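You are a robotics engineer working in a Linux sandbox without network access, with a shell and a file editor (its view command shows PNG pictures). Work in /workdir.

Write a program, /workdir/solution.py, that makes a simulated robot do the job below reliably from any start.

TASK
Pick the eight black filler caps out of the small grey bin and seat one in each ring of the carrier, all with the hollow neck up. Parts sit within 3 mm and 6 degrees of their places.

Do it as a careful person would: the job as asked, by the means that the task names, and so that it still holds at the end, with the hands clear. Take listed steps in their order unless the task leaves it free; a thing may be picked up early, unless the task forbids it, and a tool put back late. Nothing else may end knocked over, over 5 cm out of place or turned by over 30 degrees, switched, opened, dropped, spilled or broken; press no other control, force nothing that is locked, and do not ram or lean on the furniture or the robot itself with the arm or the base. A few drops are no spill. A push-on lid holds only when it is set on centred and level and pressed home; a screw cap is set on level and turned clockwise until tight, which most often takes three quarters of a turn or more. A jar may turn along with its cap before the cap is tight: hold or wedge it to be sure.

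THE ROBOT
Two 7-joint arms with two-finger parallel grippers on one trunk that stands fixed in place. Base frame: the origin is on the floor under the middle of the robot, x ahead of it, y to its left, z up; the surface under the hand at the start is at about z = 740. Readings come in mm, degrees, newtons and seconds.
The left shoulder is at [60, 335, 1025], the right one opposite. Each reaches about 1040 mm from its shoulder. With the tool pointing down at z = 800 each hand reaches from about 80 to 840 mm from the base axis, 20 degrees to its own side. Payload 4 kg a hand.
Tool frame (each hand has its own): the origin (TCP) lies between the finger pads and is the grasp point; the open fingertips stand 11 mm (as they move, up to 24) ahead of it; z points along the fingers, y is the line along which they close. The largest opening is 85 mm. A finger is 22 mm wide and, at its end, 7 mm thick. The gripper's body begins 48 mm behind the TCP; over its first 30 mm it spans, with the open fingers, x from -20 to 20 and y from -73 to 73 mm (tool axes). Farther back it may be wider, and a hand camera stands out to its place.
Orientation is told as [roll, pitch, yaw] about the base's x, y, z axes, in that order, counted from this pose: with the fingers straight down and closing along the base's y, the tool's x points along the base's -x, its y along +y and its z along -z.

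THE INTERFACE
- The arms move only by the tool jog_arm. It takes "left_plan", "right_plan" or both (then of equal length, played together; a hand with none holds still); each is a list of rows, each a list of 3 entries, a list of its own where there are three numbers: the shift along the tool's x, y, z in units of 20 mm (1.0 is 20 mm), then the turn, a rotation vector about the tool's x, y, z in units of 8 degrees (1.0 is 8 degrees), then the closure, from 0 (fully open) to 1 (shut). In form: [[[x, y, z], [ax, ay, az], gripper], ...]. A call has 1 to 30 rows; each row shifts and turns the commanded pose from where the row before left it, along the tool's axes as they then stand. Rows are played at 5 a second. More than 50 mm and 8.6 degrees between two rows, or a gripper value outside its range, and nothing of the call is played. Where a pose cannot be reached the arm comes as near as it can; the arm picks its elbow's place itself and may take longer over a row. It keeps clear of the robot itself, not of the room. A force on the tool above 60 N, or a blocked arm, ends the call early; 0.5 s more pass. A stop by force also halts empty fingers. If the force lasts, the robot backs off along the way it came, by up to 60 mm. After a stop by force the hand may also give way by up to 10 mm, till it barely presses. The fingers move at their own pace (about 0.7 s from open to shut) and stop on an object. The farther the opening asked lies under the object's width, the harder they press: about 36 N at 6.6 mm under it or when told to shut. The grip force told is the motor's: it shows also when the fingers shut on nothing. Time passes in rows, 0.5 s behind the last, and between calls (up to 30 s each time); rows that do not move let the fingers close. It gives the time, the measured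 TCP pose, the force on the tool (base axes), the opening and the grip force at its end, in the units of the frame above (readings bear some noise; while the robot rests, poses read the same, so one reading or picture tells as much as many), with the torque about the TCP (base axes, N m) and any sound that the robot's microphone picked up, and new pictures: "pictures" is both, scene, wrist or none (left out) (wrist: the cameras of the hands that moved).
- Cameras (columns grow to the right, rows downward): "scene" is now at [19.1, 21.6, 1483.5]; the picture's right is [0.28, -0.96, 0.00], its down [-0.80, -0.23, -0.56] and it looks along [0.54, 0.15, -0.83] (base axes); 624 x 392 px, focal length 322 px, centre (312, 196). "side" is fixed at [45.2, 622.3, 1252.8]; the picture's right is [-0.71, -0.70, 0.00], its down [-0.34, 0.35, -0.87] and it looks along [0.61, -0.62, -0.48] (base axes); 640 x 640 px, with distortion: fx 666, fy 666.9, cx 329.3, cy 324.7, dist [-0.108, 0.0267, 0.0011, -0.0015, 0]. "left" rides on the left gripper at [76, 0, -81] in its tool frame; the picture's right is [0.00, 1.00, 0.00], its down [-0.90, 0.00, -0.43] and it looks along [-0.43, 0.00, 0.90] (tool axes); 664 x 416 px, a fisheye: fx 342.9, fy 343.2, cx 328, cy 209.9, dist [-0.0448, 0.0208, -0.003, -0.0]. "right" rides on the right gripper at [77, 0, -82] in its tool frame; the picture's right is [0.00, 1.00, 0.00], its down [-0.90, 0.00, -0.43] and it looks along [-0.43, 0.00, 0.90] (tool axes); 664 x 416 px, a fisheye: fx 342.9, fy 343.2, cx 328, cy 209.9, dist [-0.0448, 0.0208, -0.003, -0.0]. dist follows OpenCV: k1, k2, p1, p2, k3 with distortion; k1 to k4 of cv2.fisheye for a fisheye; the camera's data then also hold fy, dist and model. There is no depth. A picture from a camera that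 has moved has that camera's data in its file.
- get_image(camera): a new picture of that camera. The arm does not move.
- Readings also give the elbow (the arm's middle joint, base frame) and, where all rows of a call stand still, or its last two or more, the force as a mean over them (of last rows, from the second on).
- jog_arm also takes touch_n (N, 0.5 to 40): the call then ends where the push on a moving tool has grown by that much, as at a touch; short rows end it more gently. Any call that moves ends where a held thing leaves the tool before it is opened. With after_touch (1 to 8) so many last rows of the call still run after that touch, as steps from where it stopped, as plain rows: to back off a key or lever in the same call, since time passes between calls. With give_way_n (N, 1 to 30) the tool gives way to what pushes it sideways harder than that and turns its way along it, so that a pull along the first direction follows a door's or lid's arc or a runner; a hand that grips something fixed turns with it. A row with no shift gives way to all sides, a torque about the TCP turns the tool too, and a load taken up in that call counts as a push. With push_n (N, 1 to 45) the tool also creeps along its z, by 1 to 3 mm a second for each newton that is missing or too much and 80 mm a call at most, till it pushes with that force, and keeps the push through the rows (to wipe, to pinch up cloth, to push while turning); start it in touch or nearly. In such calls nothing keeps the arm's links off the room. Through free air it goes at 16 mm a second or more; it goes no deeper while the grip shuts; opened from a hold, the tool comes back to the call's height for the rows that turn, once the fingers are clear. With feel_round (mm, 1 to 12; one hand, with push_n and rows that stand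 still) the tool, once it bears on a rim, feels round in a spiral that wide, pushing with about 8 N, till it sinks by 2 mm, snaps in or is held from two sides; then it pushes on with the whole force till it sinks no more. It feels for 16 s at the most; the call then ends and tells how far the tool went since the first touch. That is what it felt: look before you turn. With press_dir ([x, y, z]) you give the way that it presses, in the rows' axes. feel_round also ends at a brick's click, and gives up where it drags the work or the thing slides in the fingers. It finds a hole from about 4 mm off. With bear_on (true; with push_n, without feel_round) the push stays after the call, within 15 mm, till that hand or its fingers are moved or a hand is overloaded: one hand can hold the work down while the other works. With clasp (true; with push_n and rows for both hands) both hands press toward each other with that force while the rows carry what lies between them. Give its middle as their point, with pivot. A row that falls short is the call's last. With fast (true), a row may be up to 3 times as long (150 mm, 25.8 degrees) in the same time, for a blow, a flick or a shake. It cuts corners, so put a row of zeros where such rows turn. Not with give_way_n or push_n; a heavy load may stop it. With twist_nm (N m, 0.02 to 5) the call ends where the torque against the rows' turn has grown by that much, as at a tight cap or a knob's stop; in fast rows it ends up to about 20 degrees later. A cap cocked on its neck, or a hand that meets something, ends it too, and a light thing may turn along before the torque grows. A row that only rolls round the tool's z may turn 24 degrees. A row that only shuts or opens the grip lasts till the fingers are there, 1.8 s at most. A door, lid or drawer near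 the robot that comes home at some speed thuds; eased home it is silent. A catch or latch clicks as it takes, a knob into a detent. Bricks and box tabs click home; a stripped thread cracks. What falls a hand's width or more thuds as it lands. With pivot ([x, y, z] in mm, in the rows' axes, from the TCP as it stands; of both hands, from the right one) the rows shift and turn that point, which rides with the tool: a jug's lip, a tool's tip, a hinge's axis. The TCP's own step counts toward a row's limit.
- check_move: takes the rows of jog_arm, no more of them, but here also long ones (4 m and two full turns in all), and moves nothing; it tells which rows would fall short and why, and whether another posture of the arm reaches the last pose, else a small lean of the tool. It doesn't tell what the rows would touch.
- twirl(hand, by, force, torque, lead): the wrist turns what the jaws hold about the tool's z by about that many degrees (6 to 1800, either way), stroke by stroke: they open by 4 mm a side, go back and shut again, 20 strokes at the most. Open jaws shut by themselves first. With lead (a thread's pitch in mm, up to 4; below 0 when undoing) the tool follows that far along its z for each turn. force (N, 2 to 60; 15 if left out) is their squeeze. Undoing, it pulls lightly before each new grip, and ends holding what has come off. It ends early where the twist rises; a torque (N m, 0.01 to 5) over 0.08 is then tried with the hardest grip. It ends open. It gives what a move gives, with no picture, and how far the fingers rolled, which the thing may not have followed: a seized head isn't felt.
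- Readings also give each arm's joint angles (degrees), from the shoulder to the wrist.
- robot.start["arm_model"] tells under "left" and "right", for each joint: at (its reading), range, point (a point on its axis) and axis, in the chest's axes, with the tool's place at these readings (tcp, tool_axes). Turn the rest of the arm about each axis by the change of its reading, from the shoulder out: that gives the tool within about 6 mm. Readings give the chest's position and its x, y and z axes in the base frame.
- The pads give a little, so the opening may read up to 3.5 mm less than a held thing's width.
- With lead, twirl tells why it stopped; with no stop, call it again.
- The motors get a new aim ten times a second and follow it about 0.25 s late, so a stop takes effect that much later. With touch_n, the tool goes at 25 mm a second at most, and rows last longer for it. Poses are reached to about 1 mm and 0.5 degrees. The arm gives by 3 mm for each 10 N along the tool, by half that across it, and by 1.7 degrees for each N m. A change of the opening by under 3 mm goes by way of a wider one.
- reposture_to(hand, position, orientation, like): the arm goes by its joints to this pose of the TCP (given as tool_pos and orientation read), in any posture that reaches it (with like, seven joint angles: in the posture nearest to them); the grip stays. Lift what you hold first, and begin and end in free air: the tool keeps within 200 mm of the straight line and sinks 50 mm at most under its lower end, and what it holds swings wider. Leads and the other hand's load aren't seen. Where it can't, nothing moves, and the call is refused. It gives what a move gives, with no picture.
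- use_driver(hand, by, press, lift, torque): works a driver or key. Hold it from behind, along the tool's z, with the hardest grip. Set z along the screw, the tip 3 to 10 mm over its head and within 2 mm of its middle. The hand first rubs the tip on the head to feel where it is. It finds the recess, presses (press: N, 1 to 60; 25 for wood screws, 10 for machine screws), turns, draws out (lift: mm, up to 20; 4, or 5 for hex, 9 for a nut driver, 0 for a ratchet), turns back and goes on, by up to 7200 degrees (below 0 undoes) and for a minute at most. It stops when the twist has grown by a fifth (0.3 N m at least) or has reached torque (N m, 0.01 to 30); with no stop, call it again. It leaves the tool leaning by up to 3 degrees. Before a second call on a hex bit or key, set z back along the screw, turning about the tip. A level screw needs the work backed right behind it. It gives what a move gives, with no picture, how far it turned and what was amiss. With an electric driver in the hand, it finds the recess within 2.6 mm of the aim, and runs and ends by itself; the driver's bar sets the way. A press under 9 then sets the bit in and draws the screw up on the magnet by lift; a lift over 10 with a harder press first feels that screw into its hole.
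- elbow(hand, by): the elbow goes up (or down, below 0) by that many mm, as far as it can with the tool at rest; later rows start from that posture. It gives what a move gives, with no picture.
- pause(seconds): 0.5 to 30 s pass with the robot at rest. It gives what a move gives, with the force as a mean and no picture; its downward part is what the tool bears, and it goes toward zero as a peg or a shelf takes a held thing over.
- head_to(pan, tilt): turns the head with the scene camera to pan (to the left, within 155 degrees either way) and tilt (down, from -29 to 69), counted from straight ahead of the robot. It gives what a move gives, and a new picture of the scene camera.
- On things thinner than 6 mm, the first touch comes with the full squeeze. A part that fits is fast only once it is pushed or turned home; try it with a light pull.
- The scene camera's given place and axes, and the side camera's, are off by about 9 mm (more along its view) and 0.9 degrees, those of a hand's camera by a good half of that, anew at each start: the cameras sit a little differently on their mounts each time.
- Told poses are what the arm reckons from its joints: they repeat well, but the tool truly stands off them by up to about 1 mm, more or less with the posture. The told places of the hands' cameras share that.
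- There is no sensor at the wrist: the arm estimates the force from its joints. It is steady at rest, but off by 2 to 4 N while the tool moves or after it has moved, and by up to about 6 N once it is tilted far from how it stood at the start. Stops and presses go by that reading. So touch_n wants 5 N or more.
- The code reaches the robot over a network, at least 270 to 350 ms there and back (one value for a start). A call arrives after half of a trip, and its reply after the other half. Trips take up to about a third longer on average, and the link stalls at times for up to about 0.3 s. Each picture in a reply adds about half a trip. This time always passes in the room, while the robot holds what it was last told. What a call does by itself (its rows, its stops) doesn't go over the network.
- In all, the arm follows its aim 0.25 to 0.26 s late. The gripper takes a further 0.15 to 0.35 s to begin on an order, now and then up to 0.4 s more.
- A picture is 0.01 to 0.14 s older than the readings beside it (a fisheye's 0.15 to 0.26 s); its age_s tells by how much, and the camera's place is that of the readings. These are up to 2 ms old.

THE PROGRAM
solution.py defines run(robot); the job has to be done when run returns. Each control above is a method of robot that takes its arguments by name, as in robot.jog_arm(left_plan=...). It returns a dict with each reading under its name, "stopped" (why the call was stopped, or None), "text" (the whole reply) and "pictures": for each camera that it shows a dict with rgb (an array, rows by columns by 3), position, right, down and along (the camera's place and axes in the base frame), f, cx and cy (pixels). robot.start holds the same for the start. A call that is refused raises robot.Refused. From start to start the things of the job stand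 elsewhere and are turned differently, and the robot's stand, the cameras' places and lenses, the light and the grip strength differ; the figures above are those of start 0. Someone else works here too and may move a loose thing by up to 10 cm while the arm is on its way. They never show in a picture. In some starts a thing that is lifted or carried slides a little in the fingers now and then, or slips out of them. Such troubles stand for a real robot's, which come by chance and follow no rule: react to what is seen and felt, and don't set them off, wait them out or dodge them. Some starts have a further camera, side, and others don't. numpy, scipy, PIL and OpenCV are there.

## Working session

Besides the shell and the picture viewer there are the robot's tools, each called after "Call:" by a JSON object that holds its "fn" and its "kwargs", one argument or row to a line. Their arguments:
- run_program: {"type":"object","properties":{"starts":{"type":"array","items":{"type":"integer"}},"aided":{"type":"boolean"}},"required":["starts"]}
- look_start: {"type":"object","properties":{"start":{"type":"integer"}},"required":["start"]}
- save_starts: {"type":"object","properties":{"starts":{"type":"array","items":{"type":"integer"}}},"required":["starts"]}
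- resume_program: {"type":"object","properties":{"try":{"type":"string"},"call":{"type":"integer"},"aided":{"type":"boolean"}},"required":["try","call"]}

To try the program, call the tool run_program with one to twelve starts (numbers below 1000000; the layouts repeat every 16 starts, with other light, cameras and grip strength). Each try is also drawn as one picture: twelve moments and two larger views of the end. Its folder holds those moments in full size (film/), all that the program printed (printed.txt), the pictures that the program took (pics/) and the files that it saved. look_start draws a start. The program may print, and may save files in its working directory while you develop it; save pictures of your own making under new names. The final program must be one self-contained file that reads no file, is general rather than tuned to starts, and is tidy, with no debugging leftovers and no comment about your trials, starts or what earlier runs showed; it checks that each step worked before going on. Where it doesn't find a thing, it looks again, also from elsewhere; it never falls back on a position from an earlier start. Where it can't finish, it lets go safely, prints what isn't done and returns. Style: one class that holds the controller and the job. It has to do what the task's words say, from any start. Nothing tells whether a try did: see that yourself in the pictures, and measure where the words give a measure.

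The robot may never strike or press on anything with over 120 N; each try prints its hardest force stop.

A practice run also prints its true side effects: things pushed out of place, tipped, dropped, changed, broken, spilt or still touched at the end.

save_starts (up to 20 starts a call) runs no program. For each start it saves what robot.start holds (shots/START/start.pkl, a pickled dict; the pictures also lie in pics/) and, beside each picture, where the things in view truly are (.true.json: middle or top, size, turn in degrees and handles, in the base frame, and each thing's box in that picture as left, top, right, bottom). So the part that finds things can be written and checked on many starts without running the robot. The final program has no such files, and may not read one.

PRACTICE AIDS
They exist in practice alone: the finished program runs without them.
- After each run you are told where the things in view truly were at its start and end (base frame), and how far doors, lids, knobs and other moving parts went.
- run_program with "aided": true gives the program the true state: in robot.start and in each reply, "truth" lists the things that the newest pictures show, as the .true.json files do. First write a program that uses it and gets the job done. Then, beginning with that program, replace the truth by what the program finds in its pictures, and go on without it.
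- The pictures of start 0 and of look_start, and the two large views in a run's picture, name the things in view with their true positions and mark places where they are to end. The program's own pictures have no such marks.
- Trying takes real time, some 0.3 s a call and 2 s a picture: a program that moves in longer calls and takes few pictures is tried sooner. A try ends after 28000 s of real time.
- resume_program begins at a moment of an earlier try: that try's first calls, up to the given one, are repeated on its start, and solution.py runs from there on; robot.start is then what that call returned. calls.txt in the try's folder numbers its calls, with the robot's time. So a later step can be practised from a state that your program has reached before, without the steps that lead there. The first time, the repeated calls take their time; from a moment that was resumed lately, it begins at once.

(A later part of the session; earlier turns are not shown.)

```bash
cd /workdir && cat src/p3_do.py
```

```text
    def ring_state(self, ring, views):
        """Whether a ring is "empty", has a cap "seated" or is "amiss"; None if out of sight."""
        seat = self.seat_pose(ring)
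        cap = thing(CAP, seat)
        others = [item for item in self.things() if distance(item.pose, seat) > 20]
        points = to_world(seat, np.vstack([circle(0, 0, FLANGE_HIGH, r, 12)[:, :3] for r in (5, 12)]))
        views = [view for view in views if distance(view.pose, seat) < 480
                 and (view.pose - seat)[2, 3] > 0.5 * distance(view.pose, seat)
                 and in_sight(view, points).mean() > 0.9]
        if not views:
            return None
        self.adjust([(cap, views, SEATED_PLAY)], (4, 3, 2, 2), others)
        if support(views, cap, others).mouth > 0.45:
            level = distance(cap.pose, seat) < 2.8 and axis_angle(cap.pose, seat) < 5
            return "seated" if level else "amiss"
        light = np.concatenate([
            (sample(view.grey, project(view, points)) > 0.3 * np.percentile(view.grey, 80))[
                in_sight(view, points, others)] for view in views])
        if len(light) < 10:
            return None
        return "empty" if light.mean() > 0.6 else "amiss"

    def follow_furniture(self, view):
        """Fit carrier and bin to a new view, and notice if one of them was moved."""
        for item in (self.carrier, self.bin):
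            found = support([view], item, self.things(), 2.5)
            if found.count + found.mouth_count < 50 or distance(view.pose, item.pose) > 380:
                continue
            before = item.pose
            self.adjust([(item, [view], STANDING_PLAY)], (4, 3, 2, 2), self.things())
            found = support([view], item, self.things())
            plain = found.rim > 0.6 if item is self.carrier else found.mouth > 0.1
            if not plain or distance(before, item.pose) > 5:
                raise RuntimeError("the carrier or the bin is not where it was")

    def measure_hold(self, hand, view):
        """Find how the cap sits in the fingers now; tells whether it is plainly seen."""
        cap, hold = view.held[hand], self.held[hand]
        offsets = np.transpose(combinations(np.arange(-12, 13, 1.5), [0], np.arange(-12, 13, 1.5)))
        expected, ranking = cap.pose, []
        for tilt in range(-42, 43, 6):
            cap.pose = expected @ shift(z=hold.grip.contact) @ turn(y=tilt) @ shift(z=-hold.grip.contact)
            edges = visible_outline(view, cap, self.things())
            moves = offsets @ view.tool[:3, :3].T
            scores = edge_score(view, edges, 1.2, moves).sum(1) / (len(edges.points) + 10)
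            scores -= 0.001 * abs(tilt) + 0.003 * np.linalg.norm(offsets, axis=1)
            ranking.append((scores.max(), shift(*moves[scores.argmax()]) @ cap.pose))
        cap.pose = max(ranking, key=lambda trial: trial[0])[1]
        self.adjust([(cap, [view], HELD_PLAY)], (4, 3, 2, 2), self.things(), axes=view.tool)
        if support([view], cap, self.things()).both < 0.55:
            cap.pose = expected
            return False
        hold.pose = np.linalg.inv(view.tool) @ cap.pose
        return True

    def survey(self):
        """Look at the whole table from above, and from elsewhere while something is missing."""
        for hand in HANDS:
            self.lift(hand)
        self.views = [] if self.calibrated else [
            self.view_of(hand, self.robot.start["pictures"][hand]) for hand in HANDS]
        self.caps, self.filled, self.carrier, self.bin = [], set(), None, None
        for x, y, yaw in LOOKOUTS:
            for hand in HANDS:
                if abs(y) < 150:
                    self.park(OTHER[hand])
                self.travel(hand, shift(x, SIDE[hand] * y, self.table_z + 280)
                            @ turn(z=SIDE[hand] * (yaw - 180)) @ turn(y=-25) @ turn(z=180) @ POINTING_DOWN)
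                self.look(hand)
            if self.take_stock() and len(self.caps) + len(self.filled) + len(self.held) >= len(RINGS):
                break
        if self.carrier is None:
            raise RuntimeError("the carrier and the bin are not found")
        self.surveyed = True

    def take_stock(self):
        """Find all things in the views at hand; tells whether carrier and bin are found."""
        self.caps, self.filled = [], set()
        pads = [] if self.calibrated else [self.find_pads(hand) for hand in HANDS]
        if not self.find_furniture(self.views, pads):
            self.carrier = self.bin = None
            return False
        self.table_z = self.carrier.pose[2, 3]
        self.bin.pose[2, 3] = self.table_z
        self.table_seen[:], self.other_seen[:] = False, False
        for view in self.views:
            self.map_obstacles(view)
        self.filled = {ring for ring in range(len(RINGS))
                       if self.ring_state(ring, self.views) == "seated"}
        for view in self.views[::-1]:
            self.find_caps(view)
        if pads:
            fits = [(item, self.views, STANDING_PLAY) for item in (self.carrier, self.bin)]
            fits += [(cap, cap.views, LYING_PLAY) for cap in self.caps if len(cap.views) > 1]
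            self.adjust(fits + pads, (3, 2, 2), self.things(), mounts=True)
        self.calibrated = True
        return True

    # Planning

    def clearance(self, tools, opening, hold=None, but=None):
        """How far the hand, and a cap in it, keeps from everything known at each of tools."""
        spheres = hand_spheres(opening)
        if hold:
            spheres = np.vstack([spheres, np.append(hold.pose[:3, 3], FLANGE_R + 2)])
        points, radii = to_world(tools, spheres[:, :3]), spheres[:, 3]
        gaps = points[..., 2] - self.table_z
        low = gaps - radii < 110
        obstacles = [item for item in self.things() if item is not but]
        obstacles += [thing(CARRIER_BASE, self.carrier.pose)] if self.carrier else []
        for item in obstacles:
            form = CAP_BULK if item.form is CAP else item.form
            near = low & (np.linalg.norm(points - item.pose[:3, 3], axis=-1) - radii < form.size + 25)
            gaps[near] = np.minimum(gaps[near], gap_to(form, item.pose, points[near]))
        room = np.where(points[..., 0] > 330, self.free_room[cell_of(points)] - CELL, np.inf)
        return (np.minimum(gaps, room) - radii).min(-1)

    def effort(self, hand, tools):
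        """What it costs an arm to take up each of tools; infinite where it cannot."""
        angles, room = postures(self.arms[hand], tools)
        cost = np.abs(angles - self.angles(hand)).max(1) / 150 + np.maximum(20 - room, 0) / 12
        return np.where(room > 4, cost, np.inf)

    def raised(self, tools):
        return shift(z=np.maximum(self.table_z + TRAVEL_HEIGHT - tools[..., 2, 3], 0)) @ tools

    def open_rings(self):
        """The empty rings of the row that is being filled; the row farther off comes first."""
        rows = sorted((range(4), range(4, 8)), key=lambda row: (
            -len(self.filled & set(row)), -sum(self.seat_pose(ring)[0, 3] for ring in row)))
        for row in rows:
            if not self.filled >= set(row):
                return [ring for ring in row if ring not in self.filled]
        return []

    def seating_tilts(self, hand):
        """For each tilt of a hold by the neck, whether the hand reaches an open ring with it."""
        seats = np.array([self.seat_pose(ring) for ring in self.open_rings()])
        index, spins, tilts = combinations(range(len(seats)), range(0, 360, 45), NECK.tilts)
        tools = self.raised(seats[index] @ turn(z=spins) @ grasp_pose(NECK, tilts))
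        fine = (postures(self.arms[hand], tools)[1] > 10) & (self.clearance(tools, NECK.opening) > 5)
        return {tilt: fine[tilts == tilt].any() for tilt in NECK.tilts}

    def plan_pick(self, caps, hands=HANDS):
        """The cheapest way to take one of caps, or None."""
        seating = {hand: self.seating_tilts(hand) for hand in HANDS}
        best = None
        for cap in caps:
            for grip in (NECK,) if cap.pose[2, 2] > 0.7 else (FLANGE, RIB):
                if best and best.cost < grip.cost + 1:
                    continue
                spins, tilts = combinations(grip.spins, grip.tilts)
                tools = cap.pose @ turn(z=spins) @ grasp_pose(grip, tilts)
                steep = axis_angle(tools, POINTING_DOWN) < 42
                tools, tilts = tools[steep], tilts[steep]
                if len(tools) == 0:
                    continue
                high = self.raised(backed_off(tools, APPROACH))
                gap = np.min([self.clearance(poses, grip.opening, but=cap)
                              for poses in (tools, backed_off(tools, 20), high)], 0)
                cost = (grip.cost + np.where(gap > 2, np.maximum(9 - gap, 0) ** 2 / 8, np.inf)
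                        + (axis_angle(tools, POINTING_DOWN) / 35) ** 2
                        + (np.minimum(np.abs(tilts), 40) / 30) ** 2)
                for missed in self.misses:
                    cost += 6 * ((distance(tools, missed) < 25)
                                 & (np.abs(tools[:, :3, 1] @ missed[:3, 1]) > 0.9))
                for hand in hands:
                    if grip is NECK:
                        direct = np.array([seating[hand][tilt] for tilt in tilts])
                    else:
                        direct = any(seating[OTHER[hand]].values())
                    total = cost + self.effort(hand, tools) + self.effort(hand, high) + 5 * (1 - direct)
                    i = total.argmin()
                    if total[i] < (best.cost if best else np.inf):
                        best = SimpleNamespace(
                            cost=total[i], cap=cap, hand=hand, grip=grip, tilt=tilts[i],
                            grasp=np.linalg.inv(cap.pose) @ tools[i], high=high[i])
        return best

    def plan_setting(self, hand, targets, costs):
        """The index of the best of the poses for the held cap, or None."""
        hold = self.held[hand]
        tools = targets @ np.linalg.inv(hold.pose)
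        costs = costs + (axis_angle(tools, POINTING_DOWN) / 35) ** 2
        fine = np.isfinite(costs) & (axis_angle(tools, POINTING_DOWN) < 50)
        if not fine.any():
            return None
        tools, high = tools[fine], self.raised(tools[fine])
        gap = np.minimum(self.clearance(tools, hold.grip.opening),
                         self.clearance(high, hold.grip.opening))
        costs = (costs[fine] + self.effort(hand, tools) + self.effort(hand, high)
                 + np.where(gap > 0.5, 0, np.inf))
        return np.flatnonzero(fine)[costs.argmin()] if np.isfinite(costs.min()) else None

    def plan_handover(self, giver):
        """The giver's tool pose, and the taker's grasp and tilt, for passing a cap on."""
        taker, hold = OTHER[giver], self.held[giver]
        x, y, z, yaw, spin = combinations((420, 480), (-60, 0, 60), (160, 210), (-30, 0, 30),
                                          range(0, 360, 45))
        caps = shift(x, y, self.table_z + z) @ turn(z=yaw) @ turn(90 * SIDE[giver]) @ turn(z=spin)
        gives = caps @ np.linalg.inv(hold.pose)
        costs = (self.effort(giver, gives) + self.effort(giver, gives @ shift(z=-STANDOFF))
                 + z / 100 - gives[:, 2, 0])
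        for poses in (gives, gives @ shift(z=-STANDOFF)):
            costs[self.clearance(poses, hold.grip.opening, hold) < 20] = np.inf
        order = np.argsort(costs)[:80]
        seating, plans = self.seating_tilts(taker), []
        for cross, tilt in zip(*combinations((-90, 90), (-20, 0, 20))):
            grasp = turn(z=cross) @ grasp_pose(NECK, tilt)
            own = hand_spheres(hold.grip.opening)
            other = hand_spheres(NECK.opening)
            apart = cdist(own[:, :3], to_world(hold.pose @ grasp, other[:, :3]))
            if (apart - own[:, 3:] - other[:, 3]).min() < 5:
                continue
            total = costs[order] + (tilt / 30) ** 2 + 5 * (not seating[tilt])
            for poses in (caps[order] @ grasp, caps[order] @ shift(z=STANDOFF) @ grasp):
                total = total + self.effort(taker, poses)
                total[self.clearance(poses, NECK.opening) < 20] = np.inf
            plans.append((total.min(), gives[order[total.argmin()]], grasp, tilt))
        plans = [plan for plan in plans if np.isfinite(plan[0])]
        return min(plans, key=lambda plan: plan[0])[1:] if plans else None

    def route(self, hand, start, goal, depth=3):
        """Joint angles to pass, goal included, so that the hand stays high and clear."""
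        arm, angles = self.arms[hand], np.linspace(start, goal, 17)
        tools = forward(arm, angles)[0]
        line = np.linspace(tools[0], tools[-1], 17)
        gaps = self.clearance(tools, self.opening(hand), self.held.get(hand))
        if (line[:, 2, 3].min() - tools[:, 2, 3].min() < 35 and distance(tools, line).max() < 120
                and gaps.min() > min(12, gaps[0] - 2, gaps[-1] - 2)):
            return [goal]
        middle = tools[8].copy()
        middle[:3, 3] = line[8, :3, 3] + (-30, 0, 15)
        via = inverse(arm, middle[None], angles[8:9], 8)[0][0]
        if depth == 0 or joint_room(arm, via) < 0:
            raise RuntimeError(f"no free way for the {hand} hand")
        return self.route(hand, start, via, depth - 1) + self.route(hand, via, goal, depth - 1)

    # Moving

    def take(self, reply):
        """Keep a reply's readings, and notice a cap that has left the fingers."""
        self.now = reply
        for hand, hold in list(self.held.items()):
            if self.opening(hand) < max(hold.grip.width - 7, 2):
                del self.held[hand]
                raise RuntimeError(f"a cap slipped out of the {hand} hand")

    def glide(self, hand, *goals, step=45.0, **guard):
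        """Move along straight lines; gives how far from the last goal the tool ends."""
        pose, rows = self.tool(hand), []
        for goal in goals:
            for each in straight_path(pose, goal, step):
                rows.append([(to_local(pose, each[:3, 3]) / 20).tolist(),
                             (turn_between(pose, each) / 8).tolist(), self.closure[hand]])
                pose = each
        for first in range(0, len(rows), 30):
            self.take(self.robot.jog_arm(**{hand + "_plan": rows[first:first + 30]}, **guard,
                                         pictures="none"))
            if self.now["stopped"]:
                break
        return distance(self.tool(hand), pose)

    def set_opening(self, hand, opening):
        self.closure[hand] = 1 - opening / FULL_OPENING
        self.glide(hand, self.tool(hand))

    def lift(self, hand):
        tool = self.tool(hand)
        if distance(tool, self.raised(tool)) > 8:
            self.glide(hand, self.raised(tool), step=25.0)

    def travel(self, hand, goal):
        """Go to a pose in free air, elbow up."""
        arm = self.arms[hand]
        (angles,), (room,) = postures(arm, goal[None])
        if room < 0:
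            raise RuntimeError(f"the {hand} hand cannot reach where it is to go")
        self.lift(hand)
        if np.abs(angles - self.angles(hand)).max() < 25 and distance(self.tool(hand), goal) < 60:
            self.glide(hand, goal)
        else:
            for via in self.route(hand, self.angles(hand), angles):
                pose = goal if via is angles else forward(arm, via[None])[0][0]
                self.take(self.robot.reposture_to(
                    hand=hand, position=pose[:3, 3].tolist(),
                    orientation=roll_pitch_yaw(pose).tolist(), like=via.tolist()))
                if self.now["stopped"]:
                    break
        if distance(self.tool(hand), goal) > 4:
            raise RuntimeError(f"the {hand} hand stopped on its way")

    def park(self, hand):
        place = shift(310, SIDE[hand] * 370, self.table_z + 260)
        if distance(self.tool(hand), place) > 30:
            poses = place @ turn(z=np.array([0, 180])) @ POINTING_DOWN
            self.travel(hand, poses[self.effort(hand, poses).argmin()])

    # The steps of the job

    def grasp(self, hand, grip, tilt):
        """Shut the fingers; the cap is held if they stop at the right width."""
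        self.set_opening(hand, 0.0)
        if not max(grip.width - 4, 2) < self.opening(hand) < grip.width + 2.5:
            self.set_opening(hand, max(grip.opening, min(self.opening(hand) + 8, FULL_OPENING)))
            raise RuntimeError(f"the {hand} hand did not get hold of the cap")
        self.held[hand] = SimpleNamespace(grip=grip, pose=np.linalg.inv(grasp_pose(grip, tilt)))

    def release(self, hand):
        self.set_opening(hand, self.held.pop(hand).grip.opening)

    def look_at(self, hand, cap):
        """Look again at a cap and its surroundings; gives the cap as now seen, or None."""
        view = self.look(hand)
        self.follow_furniture(view)
        self.find_caps(view)
        spots = [spot for spot in self.spots_in(view) if distance(cap.pose, shift(*spot)) < 25]
        near = [each for each in self.caps if distance(each.pose, cap.pose) < 33]
        if spots:
            return self.learn_cap(spots[0], near)
        return near[0] if near else None

    def pick(self):
        """Take a loose cap, unless the looks on the way call for another plan."""
        plan = self.plan_pick(self.caps)
        if plan is None:
            raise RuntimeError("no loose cap is found within reach")
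        hand = plan.hand
        self.park(OTHER[hand])
        self.travel(hand, plan.high)
        self.set_opening(hand, plan.grip.opening)
        cap = self.look_at(hand, plan.cap)
        plan = self.plan_pick([cap], [hand]) if cap else None
        if plan is None:
            return
        if abs(self.opening(hand) - plan.grip.opening) > 2:
            self.set_opening(hand, plan.grip.opening)
        if np.linalg.norm(turn_between(self.tool(hand), plan.high)) > 20:
            self.travel(hand, plan.high)
        planned = cap.pose @ plan.grasp
        self.glide(hand, plan.high, backed_off(planned, APPROACH), step=25.0)
        seen = self.look_at(hand, cap)
        if seen is None or distance(seen.pose, cap.pose) > 6 or axis_angle(seen.pose, cap.pose) > 12:
            return self.lift(hand)
        tool = aligned(seen.pose, cap.pose) @ plan.grasp
        self.misses.append(tool)
        self.glide(hand, backed_off(tool, 25), step=15.0)
        if self.glide(hand, tool, step=4.0, touch_n=10.0) > 2:
            raise RuntimeError("the fingers met something on the way to a cap")
        self.grasp(hand, plan.grip, plan.tilt)
        self.misses.pop()
        self.caps = [each for each in self.caps if each is not seen]
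        self.glide(hand, self.raised(self.tool(hand)), step=20.0)

    def turn_over(self, giver):
        """Pass the cap to the other hand, which takes it by the neck."""
        taker = OTHER[giver]
        self.measure_hold(giver, self.look(giver))
        plan = self.plan_handover(giver)
        if plan is None:
            return self.put_down(giver)
        give, grasp, tilt = plan
        self.set_opening(taker, NECK.opening)
        self.travel(giver, give)
        self.travel(taker, give @ self.held[giver].pose @ shift(z=STANDOFF) @ grasp)
        back = {giver: self.tool(giver) @ shift(z=-STANDOFF), taker: self.tool(taker)}
        self.measure_hold(giver, self.look(giver))
        cap = self.tool(giver) @ self.held[giver].pose
        try:
            self.glide(taker, cap @ shift(z=25) @ grasp, step=20.0)
            if self.glide(taker, cap @ grasp, step=4.0, touch_n=10.0) > 2:
                raise RuntimeError("the hands touched in passing a cap")
            self.grasp(taker, NECK, tilt)
        except RuntimeError:
            self.glide(taker, back[taker], step=20.0)
            self.park(taker)
            raise
        self.release(giver)
        try:
            self.glide(giver, back[giver], step=20.0)
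        finally:
            self.park(giver)

    def seat(self, hand):
        """Set the cap into an open ring; tells whether this hand can reach one."""
        rings, spins = combinations(self.open_rings(), range(0, 360, 15))
        seats = np.array([self.seat_pose(ring) for ring in rings])
        from_other = np.linalg.norm(seats[:, :3, 3] - self.arms[OTHER[hand]].points[1], axis=1)
        best = self.plan_setting(hand, seats @ turn(z=spins), -from_other / 100)
        if best is None:
            return False
        ring, spin = rings[best], spins[best]

        def tool_at(height):
            return (self.seat_pose(ring) @ shift(z=height) @ turn(z=spin)
                    @ np.linalg.inv(self.held[hand].pose))

        self.park(OTHER[hand])
        self.travel(hand, self.raised(tool_at(0)))
        for height in (24, 12):
            view = self.look(hand)
            self.measure_hold(hand, view)
            self.follow_furniture(view)
            if self.plan_setting(hand, (self.seat_pose(ring) @ turn(z=spin))[None], 0) is None:
                return False
            self.glide(hand, tool_at(height), step=20.0)
        if self.glide(hand, tool_at(-0.7), step=2.0, touch_n=9.0) > 3:
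            raise RuntimeError("a cap met the ring's rim")
        self.release(hand)
        self.glide(hand, self.raised(self.tool(hand)), step=25.0)
        if self.ring_state(ring, [self.look(hand)]) != "seated":
            raise RuntimeError("a cap is not seen to sit in its ring")
        self.filled.add(ring)
        return True

    def put_down(self, hand):
        """Set the held cap on a free part of the table that both hands reach well."""
        x, y = combinations(range(340, 660, 30), range(-300, 301, 30))
        places = shift(x, y, self.table_z)
        room = self.free_room[cell_of(places[:, :3, 3])]
        for item in self.things() + [thing(CARRIER_BASE, self.carrier.pose)]:
            room = np.minimum(room, gap_to(item.form, item.pose, places[:, :3, 3] + (0, 0, 20)))
        costs = np.hypot(x - 480, y) / 100 + np.where(room > 45, np.maximum(85 - room, 0) / 10, np.inf)
        index, rest, yaw = combinations(np.argsort(costs)[:4], range(4), range(0, 360, 30))
        lean, height = np.array([(0, CAP_END), (180, CAP_END), RESTS[2][:2], (-RESTS[2][0], RESTS[2][1])])[rest].T
        targets = places[index] @ shift(z=height) @ turn(z=yaw) @ turn(y=lean)
        best = self.plan_setting(hand, targets, costs[index] + 3 * (rest > 1))
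        if best is None:
            raise RuntimeError("there is no place to put the cap down")
        self.park(OTHER[hand])
        self.travel(hand, self.raised(targets[best] @ np.linalg.inv(self.held[hand].pose)))
        self.measure_hold(hand, self.look(hand))
        tool = targets[best] @ np.linalg.inv(self.held[hand].pose)
        self.glide(hand, shift(z=15) @ tool, step=25.0)
        self.glide(hand, tool, step=2.0, touch_n=9.0)
        self.release(hand)
        self.glide(hand, self.raised(self.tool(hand)), step=25.0)
        self.views = []
        self.find_caps(self.look(hand))

    def step(self):
        """Do what is next; tells whether the job is done."""
        if not self.surveyed:
            self.survey()
            return len(self.filled) == len(RINGS) and not self.held
        if self.held:
            hand = next(iter(self.held))
            if self.held[hand].grip is not NECK:
                self.turn_over(hand)
            elif not self.seat(hand):
                self.put_down(hand)
        elif self.caps and len(self.filled) < len(RINGS):
            self.pick()
        else:
            self.surveyed = False
        return False

    def work(self):
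        troubles = 0
        for _ in range(90):
            try:
                if self.step():
                    return
            except (RuntimeError, self.robot.Refused) as trouble:
                print(f"Looking again: {trouble}.")
                self.surveyed, troubles = False, troubles + 1
                if troubles > MOST_TROUBLES:
                    break
        print(f"Not done: {len(RINGS) - len(self.filled)} rings have no cap.")


def run(robot):
    CapSeater(robot).work()
```

```bash
cd /workdir && cat dev/build.sh dev/rec.py dev/lg.py dev/t_hold.py dev/t_plan.py
```

```text
#!/bin/bash
cd /workdir
if [ "$1" = final ]; then cat src/p1_base.py src/p2_see.py src/p3_do.py > solution.py
else cat src/p1_base.py src/p2_see.py src/p3_do.py dev/rec.py > solution.py; fi
python3 -c "import ast;ast.parse(open('solution.py').read())" && wc -l solution.py


# ---- development only ----
import pickle, time, traceback
np.set_printoptions(precision=1, suppress=True, linewidth=200)


class Recorder:
    def __init__(self, robot):
        self.robot, self.start, self.Refused = robot, robot.start, robot.Refused
        self.log, self.truth, self.n = [("start", {}, self.pack(robot.start))], robot.start.get("truth"), 0

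    def pack(self, reply):
        reply = dict(reply)
        reply["pictures"] = {k: dict(p, rgb=cv2.imencode(".png", np.asarray(p["rgb"]))[1].tobytes())
                             for k, p in (reply.get("pictures") or {}).items() if k in HANDS}
        return reply

    def __getattr__(self, name):
        def call(**kw):
            self.n += 1
            try:
                reply = getattr(self.robot, name)(**kw)
            except self.Refused as e:
                self.log.append((name, kw, str(e)))
                print(f"   #{self.n} REFUSED {name} {str(e)[:300]}")
                raise
            self.log.append((name, kw, self.pack(reply)))
            if reply.get("truth") and reply.get("pictures"):
                self.truth = reply["truth"]
            extra = [l for l in reply["text"].split("\n") if not l.startswith(("left_", "right_", "t:", "chest", "head", "left joints", "right joints", "truth")) and name != "get_image"]
            if reply["stopped"] or extra:
                print(f"   #{self.n} {name} stopped={reply['stopped']} {' | '.join(extra)[:300]}")
            return reply
        return call


class Dev(CapSeater):
    def say(self, *a):
        print(f"[{self.now['t']:.0f}s #{self.robot.n}]", *a, flush=True)

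    def nearest(self, pose, name="black filler cap"):
        ts = [t for t in self.robot.truth or [] if t["name"] == name]
        if not ts:
            return "no truth"
        t = min(ts, key=lambda t: np.linalg.norm(np.array(t["centre"]) - pose[:3, 3]))
        if name != "black filler cap":
            return f"err {(pose[:3, 3] - t['centre'])[:2]}"
        return f"err {pose[:3, 3] - t['centre']} tilt {180 - axis_angle(pose, shift()):.0f}/{t['tilt']}"

    def survey(self):
        super().survey()
        self.say("survey: filled", sorted(map(int, self.filled)), "table", round(self.table_z, 1), "carrier", self.carrier.pose[:3, 3], "bin", self.bin.pose[:3, 3],
                 "caps", [(*map(int, c.pose[:3, 3]), int(axis_angle(c.pose, shift()))) for c in self.caps])

    def plan_pick(self, caps, hands=HANDS):
        p = super().plan_pick(caps, hands)
        self.say("plan", *((p.hand, p.grip.width, "tilt", p.tilt, "cost", round(p.cost, 1), p.cap.pose[:3, 3]) if p else ("none",)))
        return p

    def look_at(self, hand, cap):
        c = super().look_at(hand, cap)
        self.say("  look_at", *((self.nearest(c.pose), len(c.views), "views; caps", len(self.caps)) if c else ("gone",)))
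        return c

    def measure_hold(self, hand, view):
        before = self.held[hand].pose
        ok = super().measure_hold(hand, view)
        after = self.held[hand].pose
        f = support([view], view.held[hand], self.things())
        self.say("  hold", ok, (after - before)[:3, 3], turn_between(before, after), f"rim {f.rim:.2f}/{f.count} mouth {f.mouth:.2f}/{f.mouth_count}", self.nearest(view.tool @ after))
        return ok

    def grasp(self, hand, grip, tilt):
        try:
            super().grasp(hand, grip, tilt)
        finally:
            self.say("  grasp", hand, self.opening(hand), "F", self.now[hand + "_force"])

    def release(self, hand):
        self.say("  release", hand, "F", self.now[hand + "_force"], "cap at", (self.tool(hand) @ self.held[hand].pose)[:3, 3], "carrier", self.nearest(self.carrier.pose, "ring carrier"))
        super().release(hand)

    def ring_state(self, ring, views):
        s = super().ring_state(ring, views)
        if len(views) == 1 or s not in ("empty", "seated"):
            self.say("  ring", ring, s, self.nearest(self.seat_pose(ring)))
        return s

    def turn_over(self, hand):
        self.say("turn_over", hand)
        super().turn_over(hand)

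    def put_down(self, hand):
        self.say("put_down", hand)
        super().put_down(hand)

    def seat(self, hand):
        self.say("seat", hand)
        return super().seat(hand)


def run(robot):
    rec = Recorder(robot)
    t0 = time.process_time()
    try:
        job = Dev(rec)
        job.work()
        job.say("end; cpu", round(time.process_time() - t0))
    except Exception:
        print(traceback.format_exc())
    pickle.dump(rec.log, open("log.pkl", "wb"))
import sys,time,pickle,glob,numpy as np,cv2
sys.path.insert(0,'/workdir/dev')
np.set_printoptions(precision=1,suppress=True,linewidth=190)
exec(''.join(open('/workdir/src/'+f).read() for f in ('p1_base.py','p2_see.py','p3_do.py')))
def unpack(r):
    r=dict(r); r['pictures']={k:dict(p,rgb=cv2.imdecode(np.frombuffer(p['rgb'],np.uint8),1)) for k,p in r['pictures'].items()}; return r
def load(run): return pickle.load(open(f'/workdir/runs/{run}/log.pkl','rb'))
def readings(L,n):
    while isinstance(L[n][2],str) or 'left_tool_pos' not in L[n][2]: n-=1
    return L[n][2]
def true_cap(t):
    c=np.array(t['centre'],float)
    return shift(*c)@turn(z=t['yaw'])@turn(t['tilt']-180)
import show
from viz import tile
class Stop(BaseException): pass
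class Replay:
    """Gives the recorded replies in order, whatever is asked; stops after call n."""
    Refused=type('Refused',(Exception,),{})
    def __init__(s,L,n): s.L,s.i,s.n=L,0,n; s.start=unpack(L[0][2])
    def __getattr__(s,name):
        def call(**kw):
            if s.i>=s.n or s.i+1>=len(s.L) or s.L[s.i+1][0]!=name: raise Stop(f'{s.i} {name}')
            s.i+=1; r=s.L[s.i][2]
            if isinstance(r,str): raise s.Refused(r)
            return unpack(r)
        return call
def surveyed(run):
    """A job calibrated on the first two pictures of a run."""
    L=load(run); J=CapSeater(SimpleNamespace(start=unpack(L[0][2])))
    J.views=[J.view_of(h,J.robot.start['pictures'][h]) for h in HANDS]
    for n in [n for n,e in enumerate(L) if e[0]=='get_image'][:2]: J.views.append(view_at(J,L,n))
    J.take_stock(); return J,L
def view_at(J,L,n):
    J.now=readings(L,n); h=L[n][1]['camera']
    return J.view_of(h,unpack(L[n][2])['pictures'][h])
def truth_caps(L,n): return [t for t in L[n][2]['truth'] if 'cap' in t['name']]
G=globals()
exec(open('/workdir/dev/lg.py').read())
import re
ims=[]
for run in sys.argv[1:]:
    J,L=surveyed(run); txt=open(f'/workdir/runs/{run}/printed.txt').read()
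    tilt=0;w=38.2
    for line in txt.split('\n'):
        m=re.search(r'plan \w+ ([\d.]+) tilt (-?\d+)',line)
        if m: w,tilt=float(m[1]),int(m[2])
        m=re.search(r'#(\d+)\]   hold',line)
        if not m: continue
        n=int(m[1]); h=L[n][1]['camera']; op=readings(L,n)[h+'_gripper_width']
        grip=min((NECK,FLANGE,RIB),key=lambda g:abs(g.width-op))
        tl=tilt if grip.width==w else 0
        J.held={h:SimpleNamespace(grip=grip,pose=np.linalg.inv(grasp_pose(grip,tl)))}; b=J.held[h].pose
        v=view_at(J,L,n); tc=truth_caps(L,n)
        J.caps=[thing(CAP,true_cap(t)) for t in tc if np.linalg.norm(t['centre']-v.tool[:3,3])>45]
        ok=J.measure_hold(h,v); a=J.held[h].pose; P=v.tool@a
        t=min(tc,key=lambda t:np.linalg.norm(t['centre']-P[:3,3])); f=support([v],v.held[h],J.things())
        print(run,n,w,tl,ok,(a-b)[:3,3],turn_between(b,a)[1].round(1),f'{f.rim:.2f}/{f.count} {f.mouth:.2f}/{f.mouth_count}','err',P[:3,3]-t['centre'],f"tilt {180-axis_angle(P,shift()):.1f}/{t['tilt']}")
        ims.append(show.overlay(G,v,[(v.held[h],(0,0,255))],J.things(),P[:3,3],100,1.6,f'{run} {n}'))
cv2.imwrite('/workdir/v/a.png',tile(ims[:24],6))
import sys,time,pickle,numpy as np
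np.set_printoptions(precision=1,suppress=True,linewidth=170)
exec(''.join(open('/workdir/src/'+f).read() for f in ('p1_base.py','p2_see.py','p3_do.py')))
def setq(J,h,pose):
    q,room=postures(J.arms[h],pose[None]); J.now=dict(J.now)
    r=J.route(h,J.angles(h),q[0])
    J.now[h+'_joint angles']=q[0]; J.now[h+'_tool_pos']=pose[:3,3]; J.now[h+'_orientation']=roll_pitch_yaw(pose)
    return f"q{q[0].round().astype(int)} room {room[0]:.0f} vias {len(r)}"
for s in sys.argv[1:]:
    L=pickle.load(open(f'/workdir/runs/006_start{s}/log.pkl','rb'))
    J=CapSeater(SimpleNamespace(start=L[0]))
    for i in (0,2):
        J.now=L[i]
        for h in HANDS: J.views.append(J.view_of(h,L[i]['pictures'][h]))
    t=time.time(); print(s,J.take_stock(),len(J.caps),J.filled,[J.ring_state(r,J.views) for r in range(8)],time.time()-t)
    J.now=L[0]
    for h in HANDS:
        for x,y,yaw in LOOKOUTS:
            print('  lookout',h,setq(J,h,shift(x, SIDE[h] * y, J.table_z + 280)@ turn(z=SIDE[h] * (yaw - 180)) @ turn(y=-25) @ turn(z=180) @ POINTING_DOWN))
    while J.caps and len(J.filled)<8:
        t=time.time(); p=J.plan_pick(J.caps)
        if not p: print('none',[c.pose[:3,3] for c in J.caps]); break
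        h=p.hand; print(f' pick {h} w{p.grip.width} tilt {p.tilt} cost {p.cost:.1f}',p.cap.pose[:3,3],setq(J,h,p.high),f't {time.time()-t:.1f}')
        J.caps=[c for c in J.caps if c is not p.cap]
        J.held={h:SimpleNamespace(grip=p.grip,pose=np.linalg.inv(grasp_pose(p.grip,p.tilt)))}
        if p.grip is not NECK:
            t=time.time(); give,grasp,tilt=J.plan_handover(h); c=give@J.held[h].pose
            print('    give',c[:3,3],c[:3,2],setq(J,h,give),'take',tilt,setq(J,OTHER[h],c@shift(z=70)@grasp),f't {time.time()-t:.1f}')
            print('    park',setq(J,h,shift(310, SIDE[h] * 370, 1000)@POINTING_DOWN))
            h=OTHER[h]; J.held={h:SimpleNamespace(grip=NECK,pose=np.linalg.inv(grasp_pose(NECK,tilt)))}
        rings, spins = combinations(J.open_rings(), range(0, 360, 15)); seats = np.array([J.seat_pose(r) for r in rings])
        b=J.plan_setting(h,seats@turn(z=spins),0)
        if b is None: print('    stage'); J.filled.add(J.open_rings()[0])
        else: print('    seat',rings[b],setq(J,h,J.raised(seats[b]@turn(z=spins[b])@np.linalg.inv(J.held[h].pose)))); J.filled.add(rings[b])
        J.held={}
```

View /workdir/start0/pics/000_side.png

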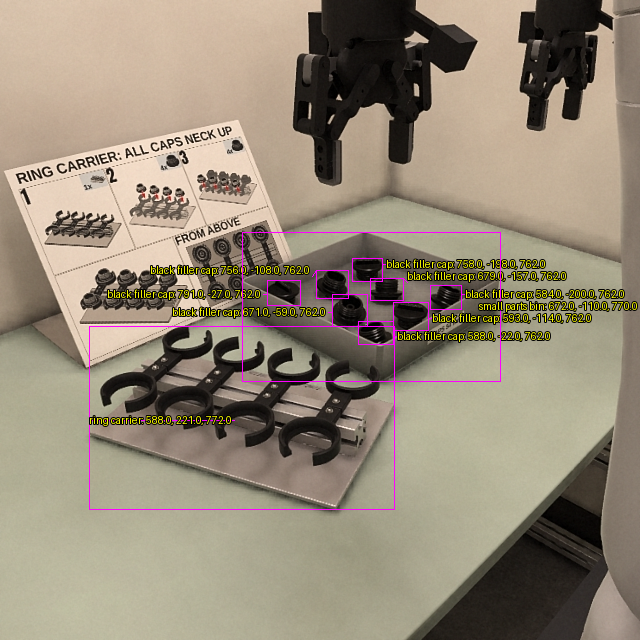

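View /workdir/v/a.png

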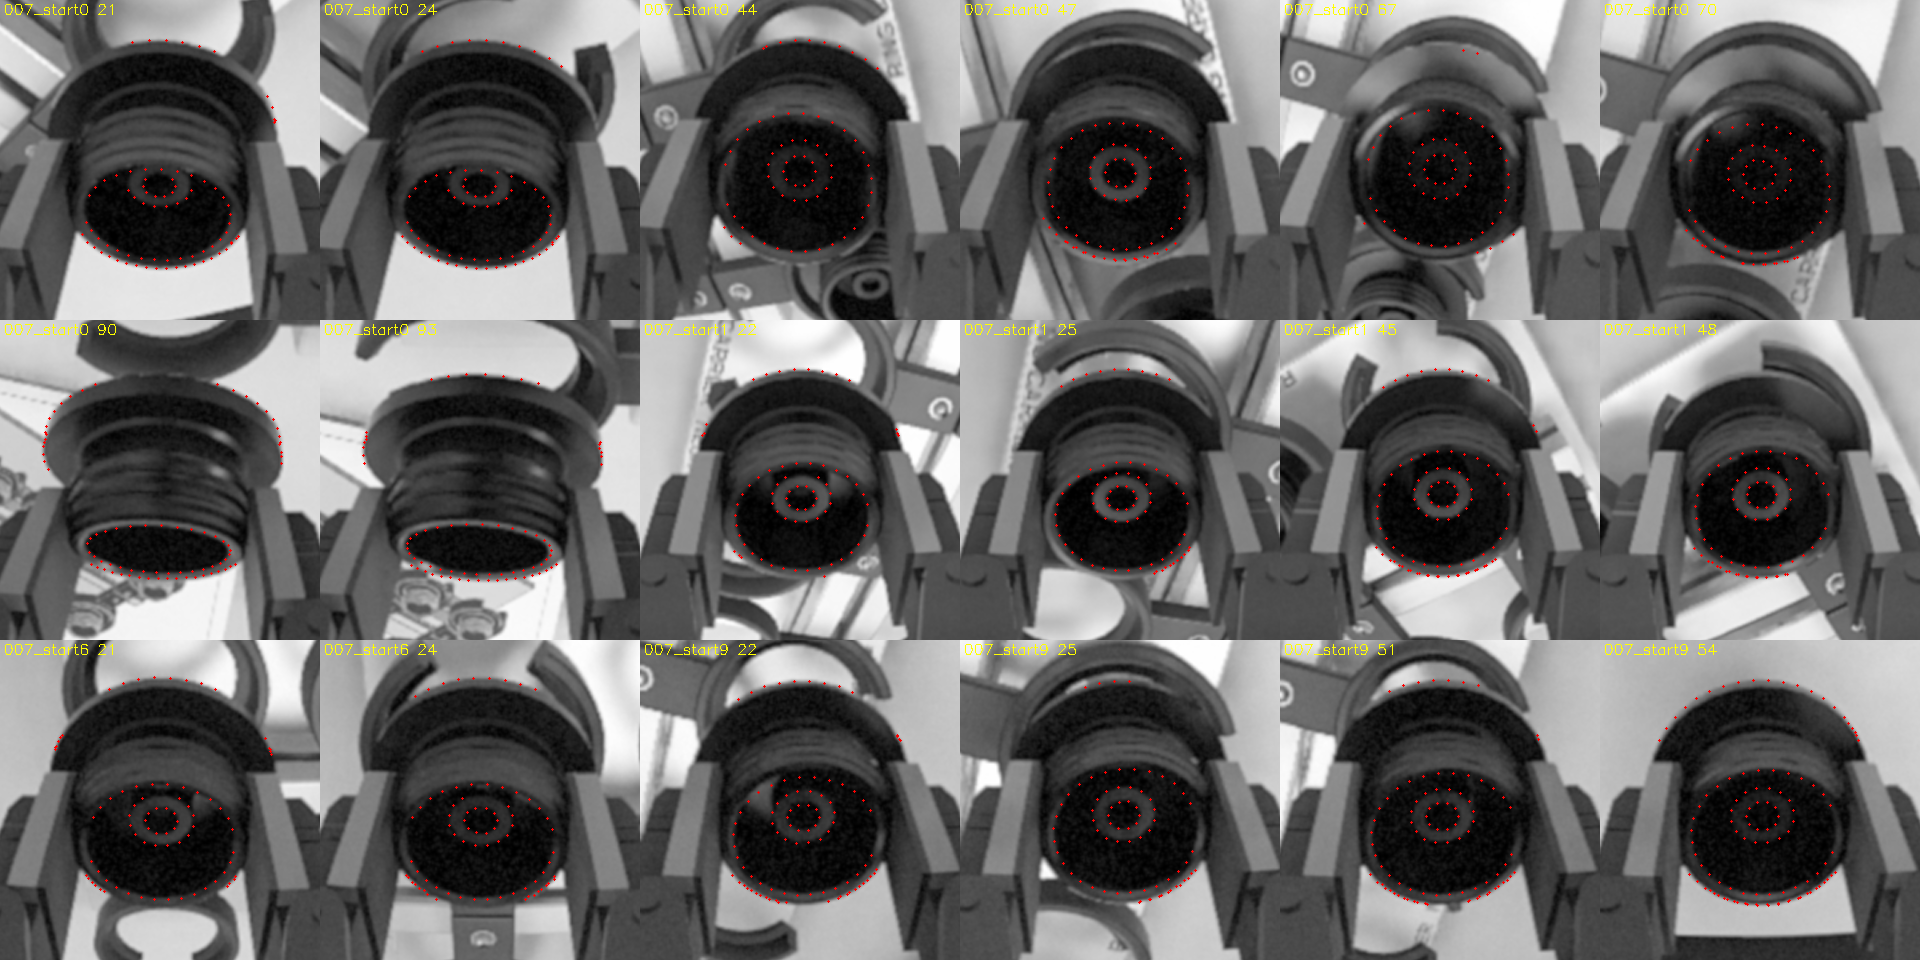

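```bash
cd /workdir && cat dev/show.py dev/viz.py; ls runs/007_start0; cut -c1-220 runs/007_start0/printed.txt | head -90
```

```text
import cv2,numpy as np
from viz import tile
def overlay(G,view,items,things=(),centre=None,half=45,k=4,label=''):
    im=cv2.cvtColor((255*(np.clip(view.grey,0,255)/255)**.55).astype(np.uint8),cv2.COLOR_GRAY2BGR)
    if centre is None: x0=y0=0; im=cv2.resize(im,None,fx=k,fy=k,interpolation=cv2.INTER_CUBIC)
    else:
        c=G['project'](view,np.array(centre,float)[None])[0]; x0,y0=int(c[0]-half),int(c[1]-half)
        im=cv2.warpAffine(im,np.array([[k,0,-k*x0+(k-1)/2],[0,k,-k*y0+(k-1)/2]],float),(int(2*half*k),int(2*half*k)),flags=cv2.INTER_CUBIC)
    for it,col in items:
        P=G['visible_outline'](view,it,things).points
        for p in G['project'](view,P):
            cv2.circle(im,(int(round((p[0]-x0)*k+(k-1)/2)),int(round((p[1]-y0)*k+(k-1)/2))),1,col,-1)
    cv2.putText(im,label,(3,14),0,.5,(0,255,255),1)
    return im
import cv2,numpy as np,pickle
def gam(im,g=0.55): return (255*(im/255.)**g).astype(np.uint8)
def crop(im,x0,y0,x1,y1,k,g=0.55):
    return cv2.resize(gam(im[y0:y1,x0:x1],g),None,fx=k,fy=k,interpolation=cv2.INTER_CUBIC)
def tile(ims,n):
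    h=max(i.shape[0] for i in ims);w=max(i.shape[1] for i in ims)
    ims=[np.pad(i,((0,h-i.shape[0]),(0,w-i.shape[1]),(0,0))) for i in ims]
    while len(ims)%n: ims.append(np.zeros_like(ims[0]))
    return np.vstack([np.hstack(ims[i:i+n]) for i in range(0,len(ims),n)])
calls.txt
film
film.png
log.pkl
pics
printed.txt
solution.py
[23s #6]   ring 6 None err [ 13.1 317.2  40. ] tilt 180/162
[23s #6] survey: filled [] table 739.7 carrier [587.8 220.9 739.8] bin [ 672.  -109.7  739.5] caps [(670, -59, 762, 18), (678, -156, 761, 18), (583, -199, 762, 18), (587, -20, 762, 18), (790, -26, 762, 179), (757, -197, 
[23s #6] plan right 38.2 tilt -10 cost 0.7 [670.8 -59.3 762.4]
[39s #11]   look_at err [-0.4 -0.   0.4] tilt 162/162 3 views; caps 8
[39s #11] plan right 38.2 tilt -10 cost 0.3 [670.6 -59.  762.4]
[44s #14]   look_at err [-0.6  0.1  0.1] tilt 162/162 3 views; caps 8
[50s #17]   grasp right 38.9 F [0.6, -0.3, 0.8]
[52s #18] seat right
[56s #21]   hold True [-1.7  0.1  1. ] [-0.  -0.7  0. ] rim 1.00/34 mouth 0.97/29 err [-1.5  0.7 -0.9] tilt 179/180
[60s #24]   hold True [ 0. -0.  0.] [-0.1 -0.   0. ] rim 1.00/33 mouth 0.95/29 err [-2.   0.7 -0.7] tilt 180/179
[64s #26]   release right F [0.7, -0.7, 3.4] cap at [500.  118.  803.1] carrier err [-0.7  0.9]
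[69s #30]   ring 0 seated err [-1.2  0.7 -0.7] tilt 180/180
[69s #30] plan right 38.2 tilt 10 cost 0.6 [ 678.3 -156.7  761.9]
[74s #34]   look_at err [-1.1  0.3  0.4] tilt 162/162 3 views; caps 7
[74s #34] plan right 38.2 tilt 10 cost 0.3 [ 677.9 -156.7  762.4]
[80s #37]   look_at err [-0.9  0.4  0.4] tilt 162/162 3 views; caps 7
[86s #40]   grasp right 38.9 F [0.8, 0.0, 0.1]
[88s #41] seat right
[93s #44]   hold True [-0.3 -0.2 -0.3] [ 0.  -8.1  0. ] rim 1.00/12 mouth 0.69/28 err [-0.2  0.5 -0.1] tilt 172/179
[97s #47]   hold True [0.2 0.3 1.4] [-0.   5.7  0. ] rim 0.99/25 mouth 0.87/29 err [ 0.5  0.2 -1.2] tilt 174/172
[101s #49]   release right F [0.6, -1.0, 2.7] cap at [574.4 147.8 803.5] carrier err [-0.6  0.2]
[106s #53]   ring 1 seated err [ 0.2 -0.1 -1. ] tilt 180/180
[106s #53] plan right 38.2 tilt 20 cost 1.2 [588.2 -23.  762.2]
[113s #57]   look_at err [-1.1  0.9  0.3] tilt 162/162 3 views; caps 6
[113s #57] plan right 38.2 tilt 20 cost 0.6 [586.9 -21.1 762.3]
[117s #60]   look_at err [-1.2  0.9  0.2] tilt 162/162 3 views; caps 6
[124s #63]   grasp right 37.5 F [0.9, 0.0, 0.6]
[126s #64] seat right
[129s #67]   hold True [-0.4 -0.   1.6] [-0.  -2.1 -0. ] rim 1.00/5 mouth 0.76/28 err [-1.2  0.2 -2.1] tilt 178/180
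[132s #70]   hold True [-0.2 -0.1 -0.5] [-0.  -1.3 -0. ] rim 0.99/20 mouth 0.76/28 err [-1.3 -0.7 -2.4] tilt 179/178
[136s #72]   release right F [0.6, -0.9, 1.5] cap at [648.8 176.4 802. ] carrier err [-0.6  0.3]
[141s #76]   ring 2 seated err [-1.6 -0.2 -1. ] tilt 180/180
[141s #76] plan right 38.2 tilt -30 cost 1.8 [ 583.3 -199.2  762.2]
[147s #80]   look_at err [-1.1  0.8  0.1] tilt 162/162 1 views; caps 5
[147s #80] plan right 38.2 tilt -30 cost 1.2 [ 582.9 -199.2  762.1]
[152s #83]   look_at err [-1.3  0.4  0.1] tilt 162/162 2 views; caps 5
[158s #86]   grasp right 38.4 F [-0.1, -0.6, 0.8]
[159s #87] seat right
[168s #90]   hold True [0.3 0.2 0.3] [0.5 2.  0. ] rim 0.95/46 mouth 0.00/0 err [ 0.9  1.1 -0.6] tilt 178/178
[171s #93]   hold True [0.8 0.  0.7] [0.1 2.9 0. ] rim 1.00/37 mouth 0.00/0 err [ 0.5  0.4 -2. ] tilt 177/179
[175s #95]   release right F [1.4, -0.5, 3.1] cap at [723.1 207.8 803.8] carrier err [-0.2  0.9]
[180s #99]   ring 3 None err [ 0.   0.2 -0.7] tilt 180/180
Looking again: a cap is not seen to sit in its ring.
   #100 REFUSED reposture_to it found no way there; nothing moved
Looking again: it found no way there; nothing moved.
   #101 REFUSED reposture_to it found no way there; nothing moved
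Looking again: it found no way there; nothing moved.
   #102 REFUSED reposture_to it found no way there; nothing moved
Looking again: it found no way there; nothing moved.
Not done: 8 rings have no cap.
[180s #102] end; cpu 18
```

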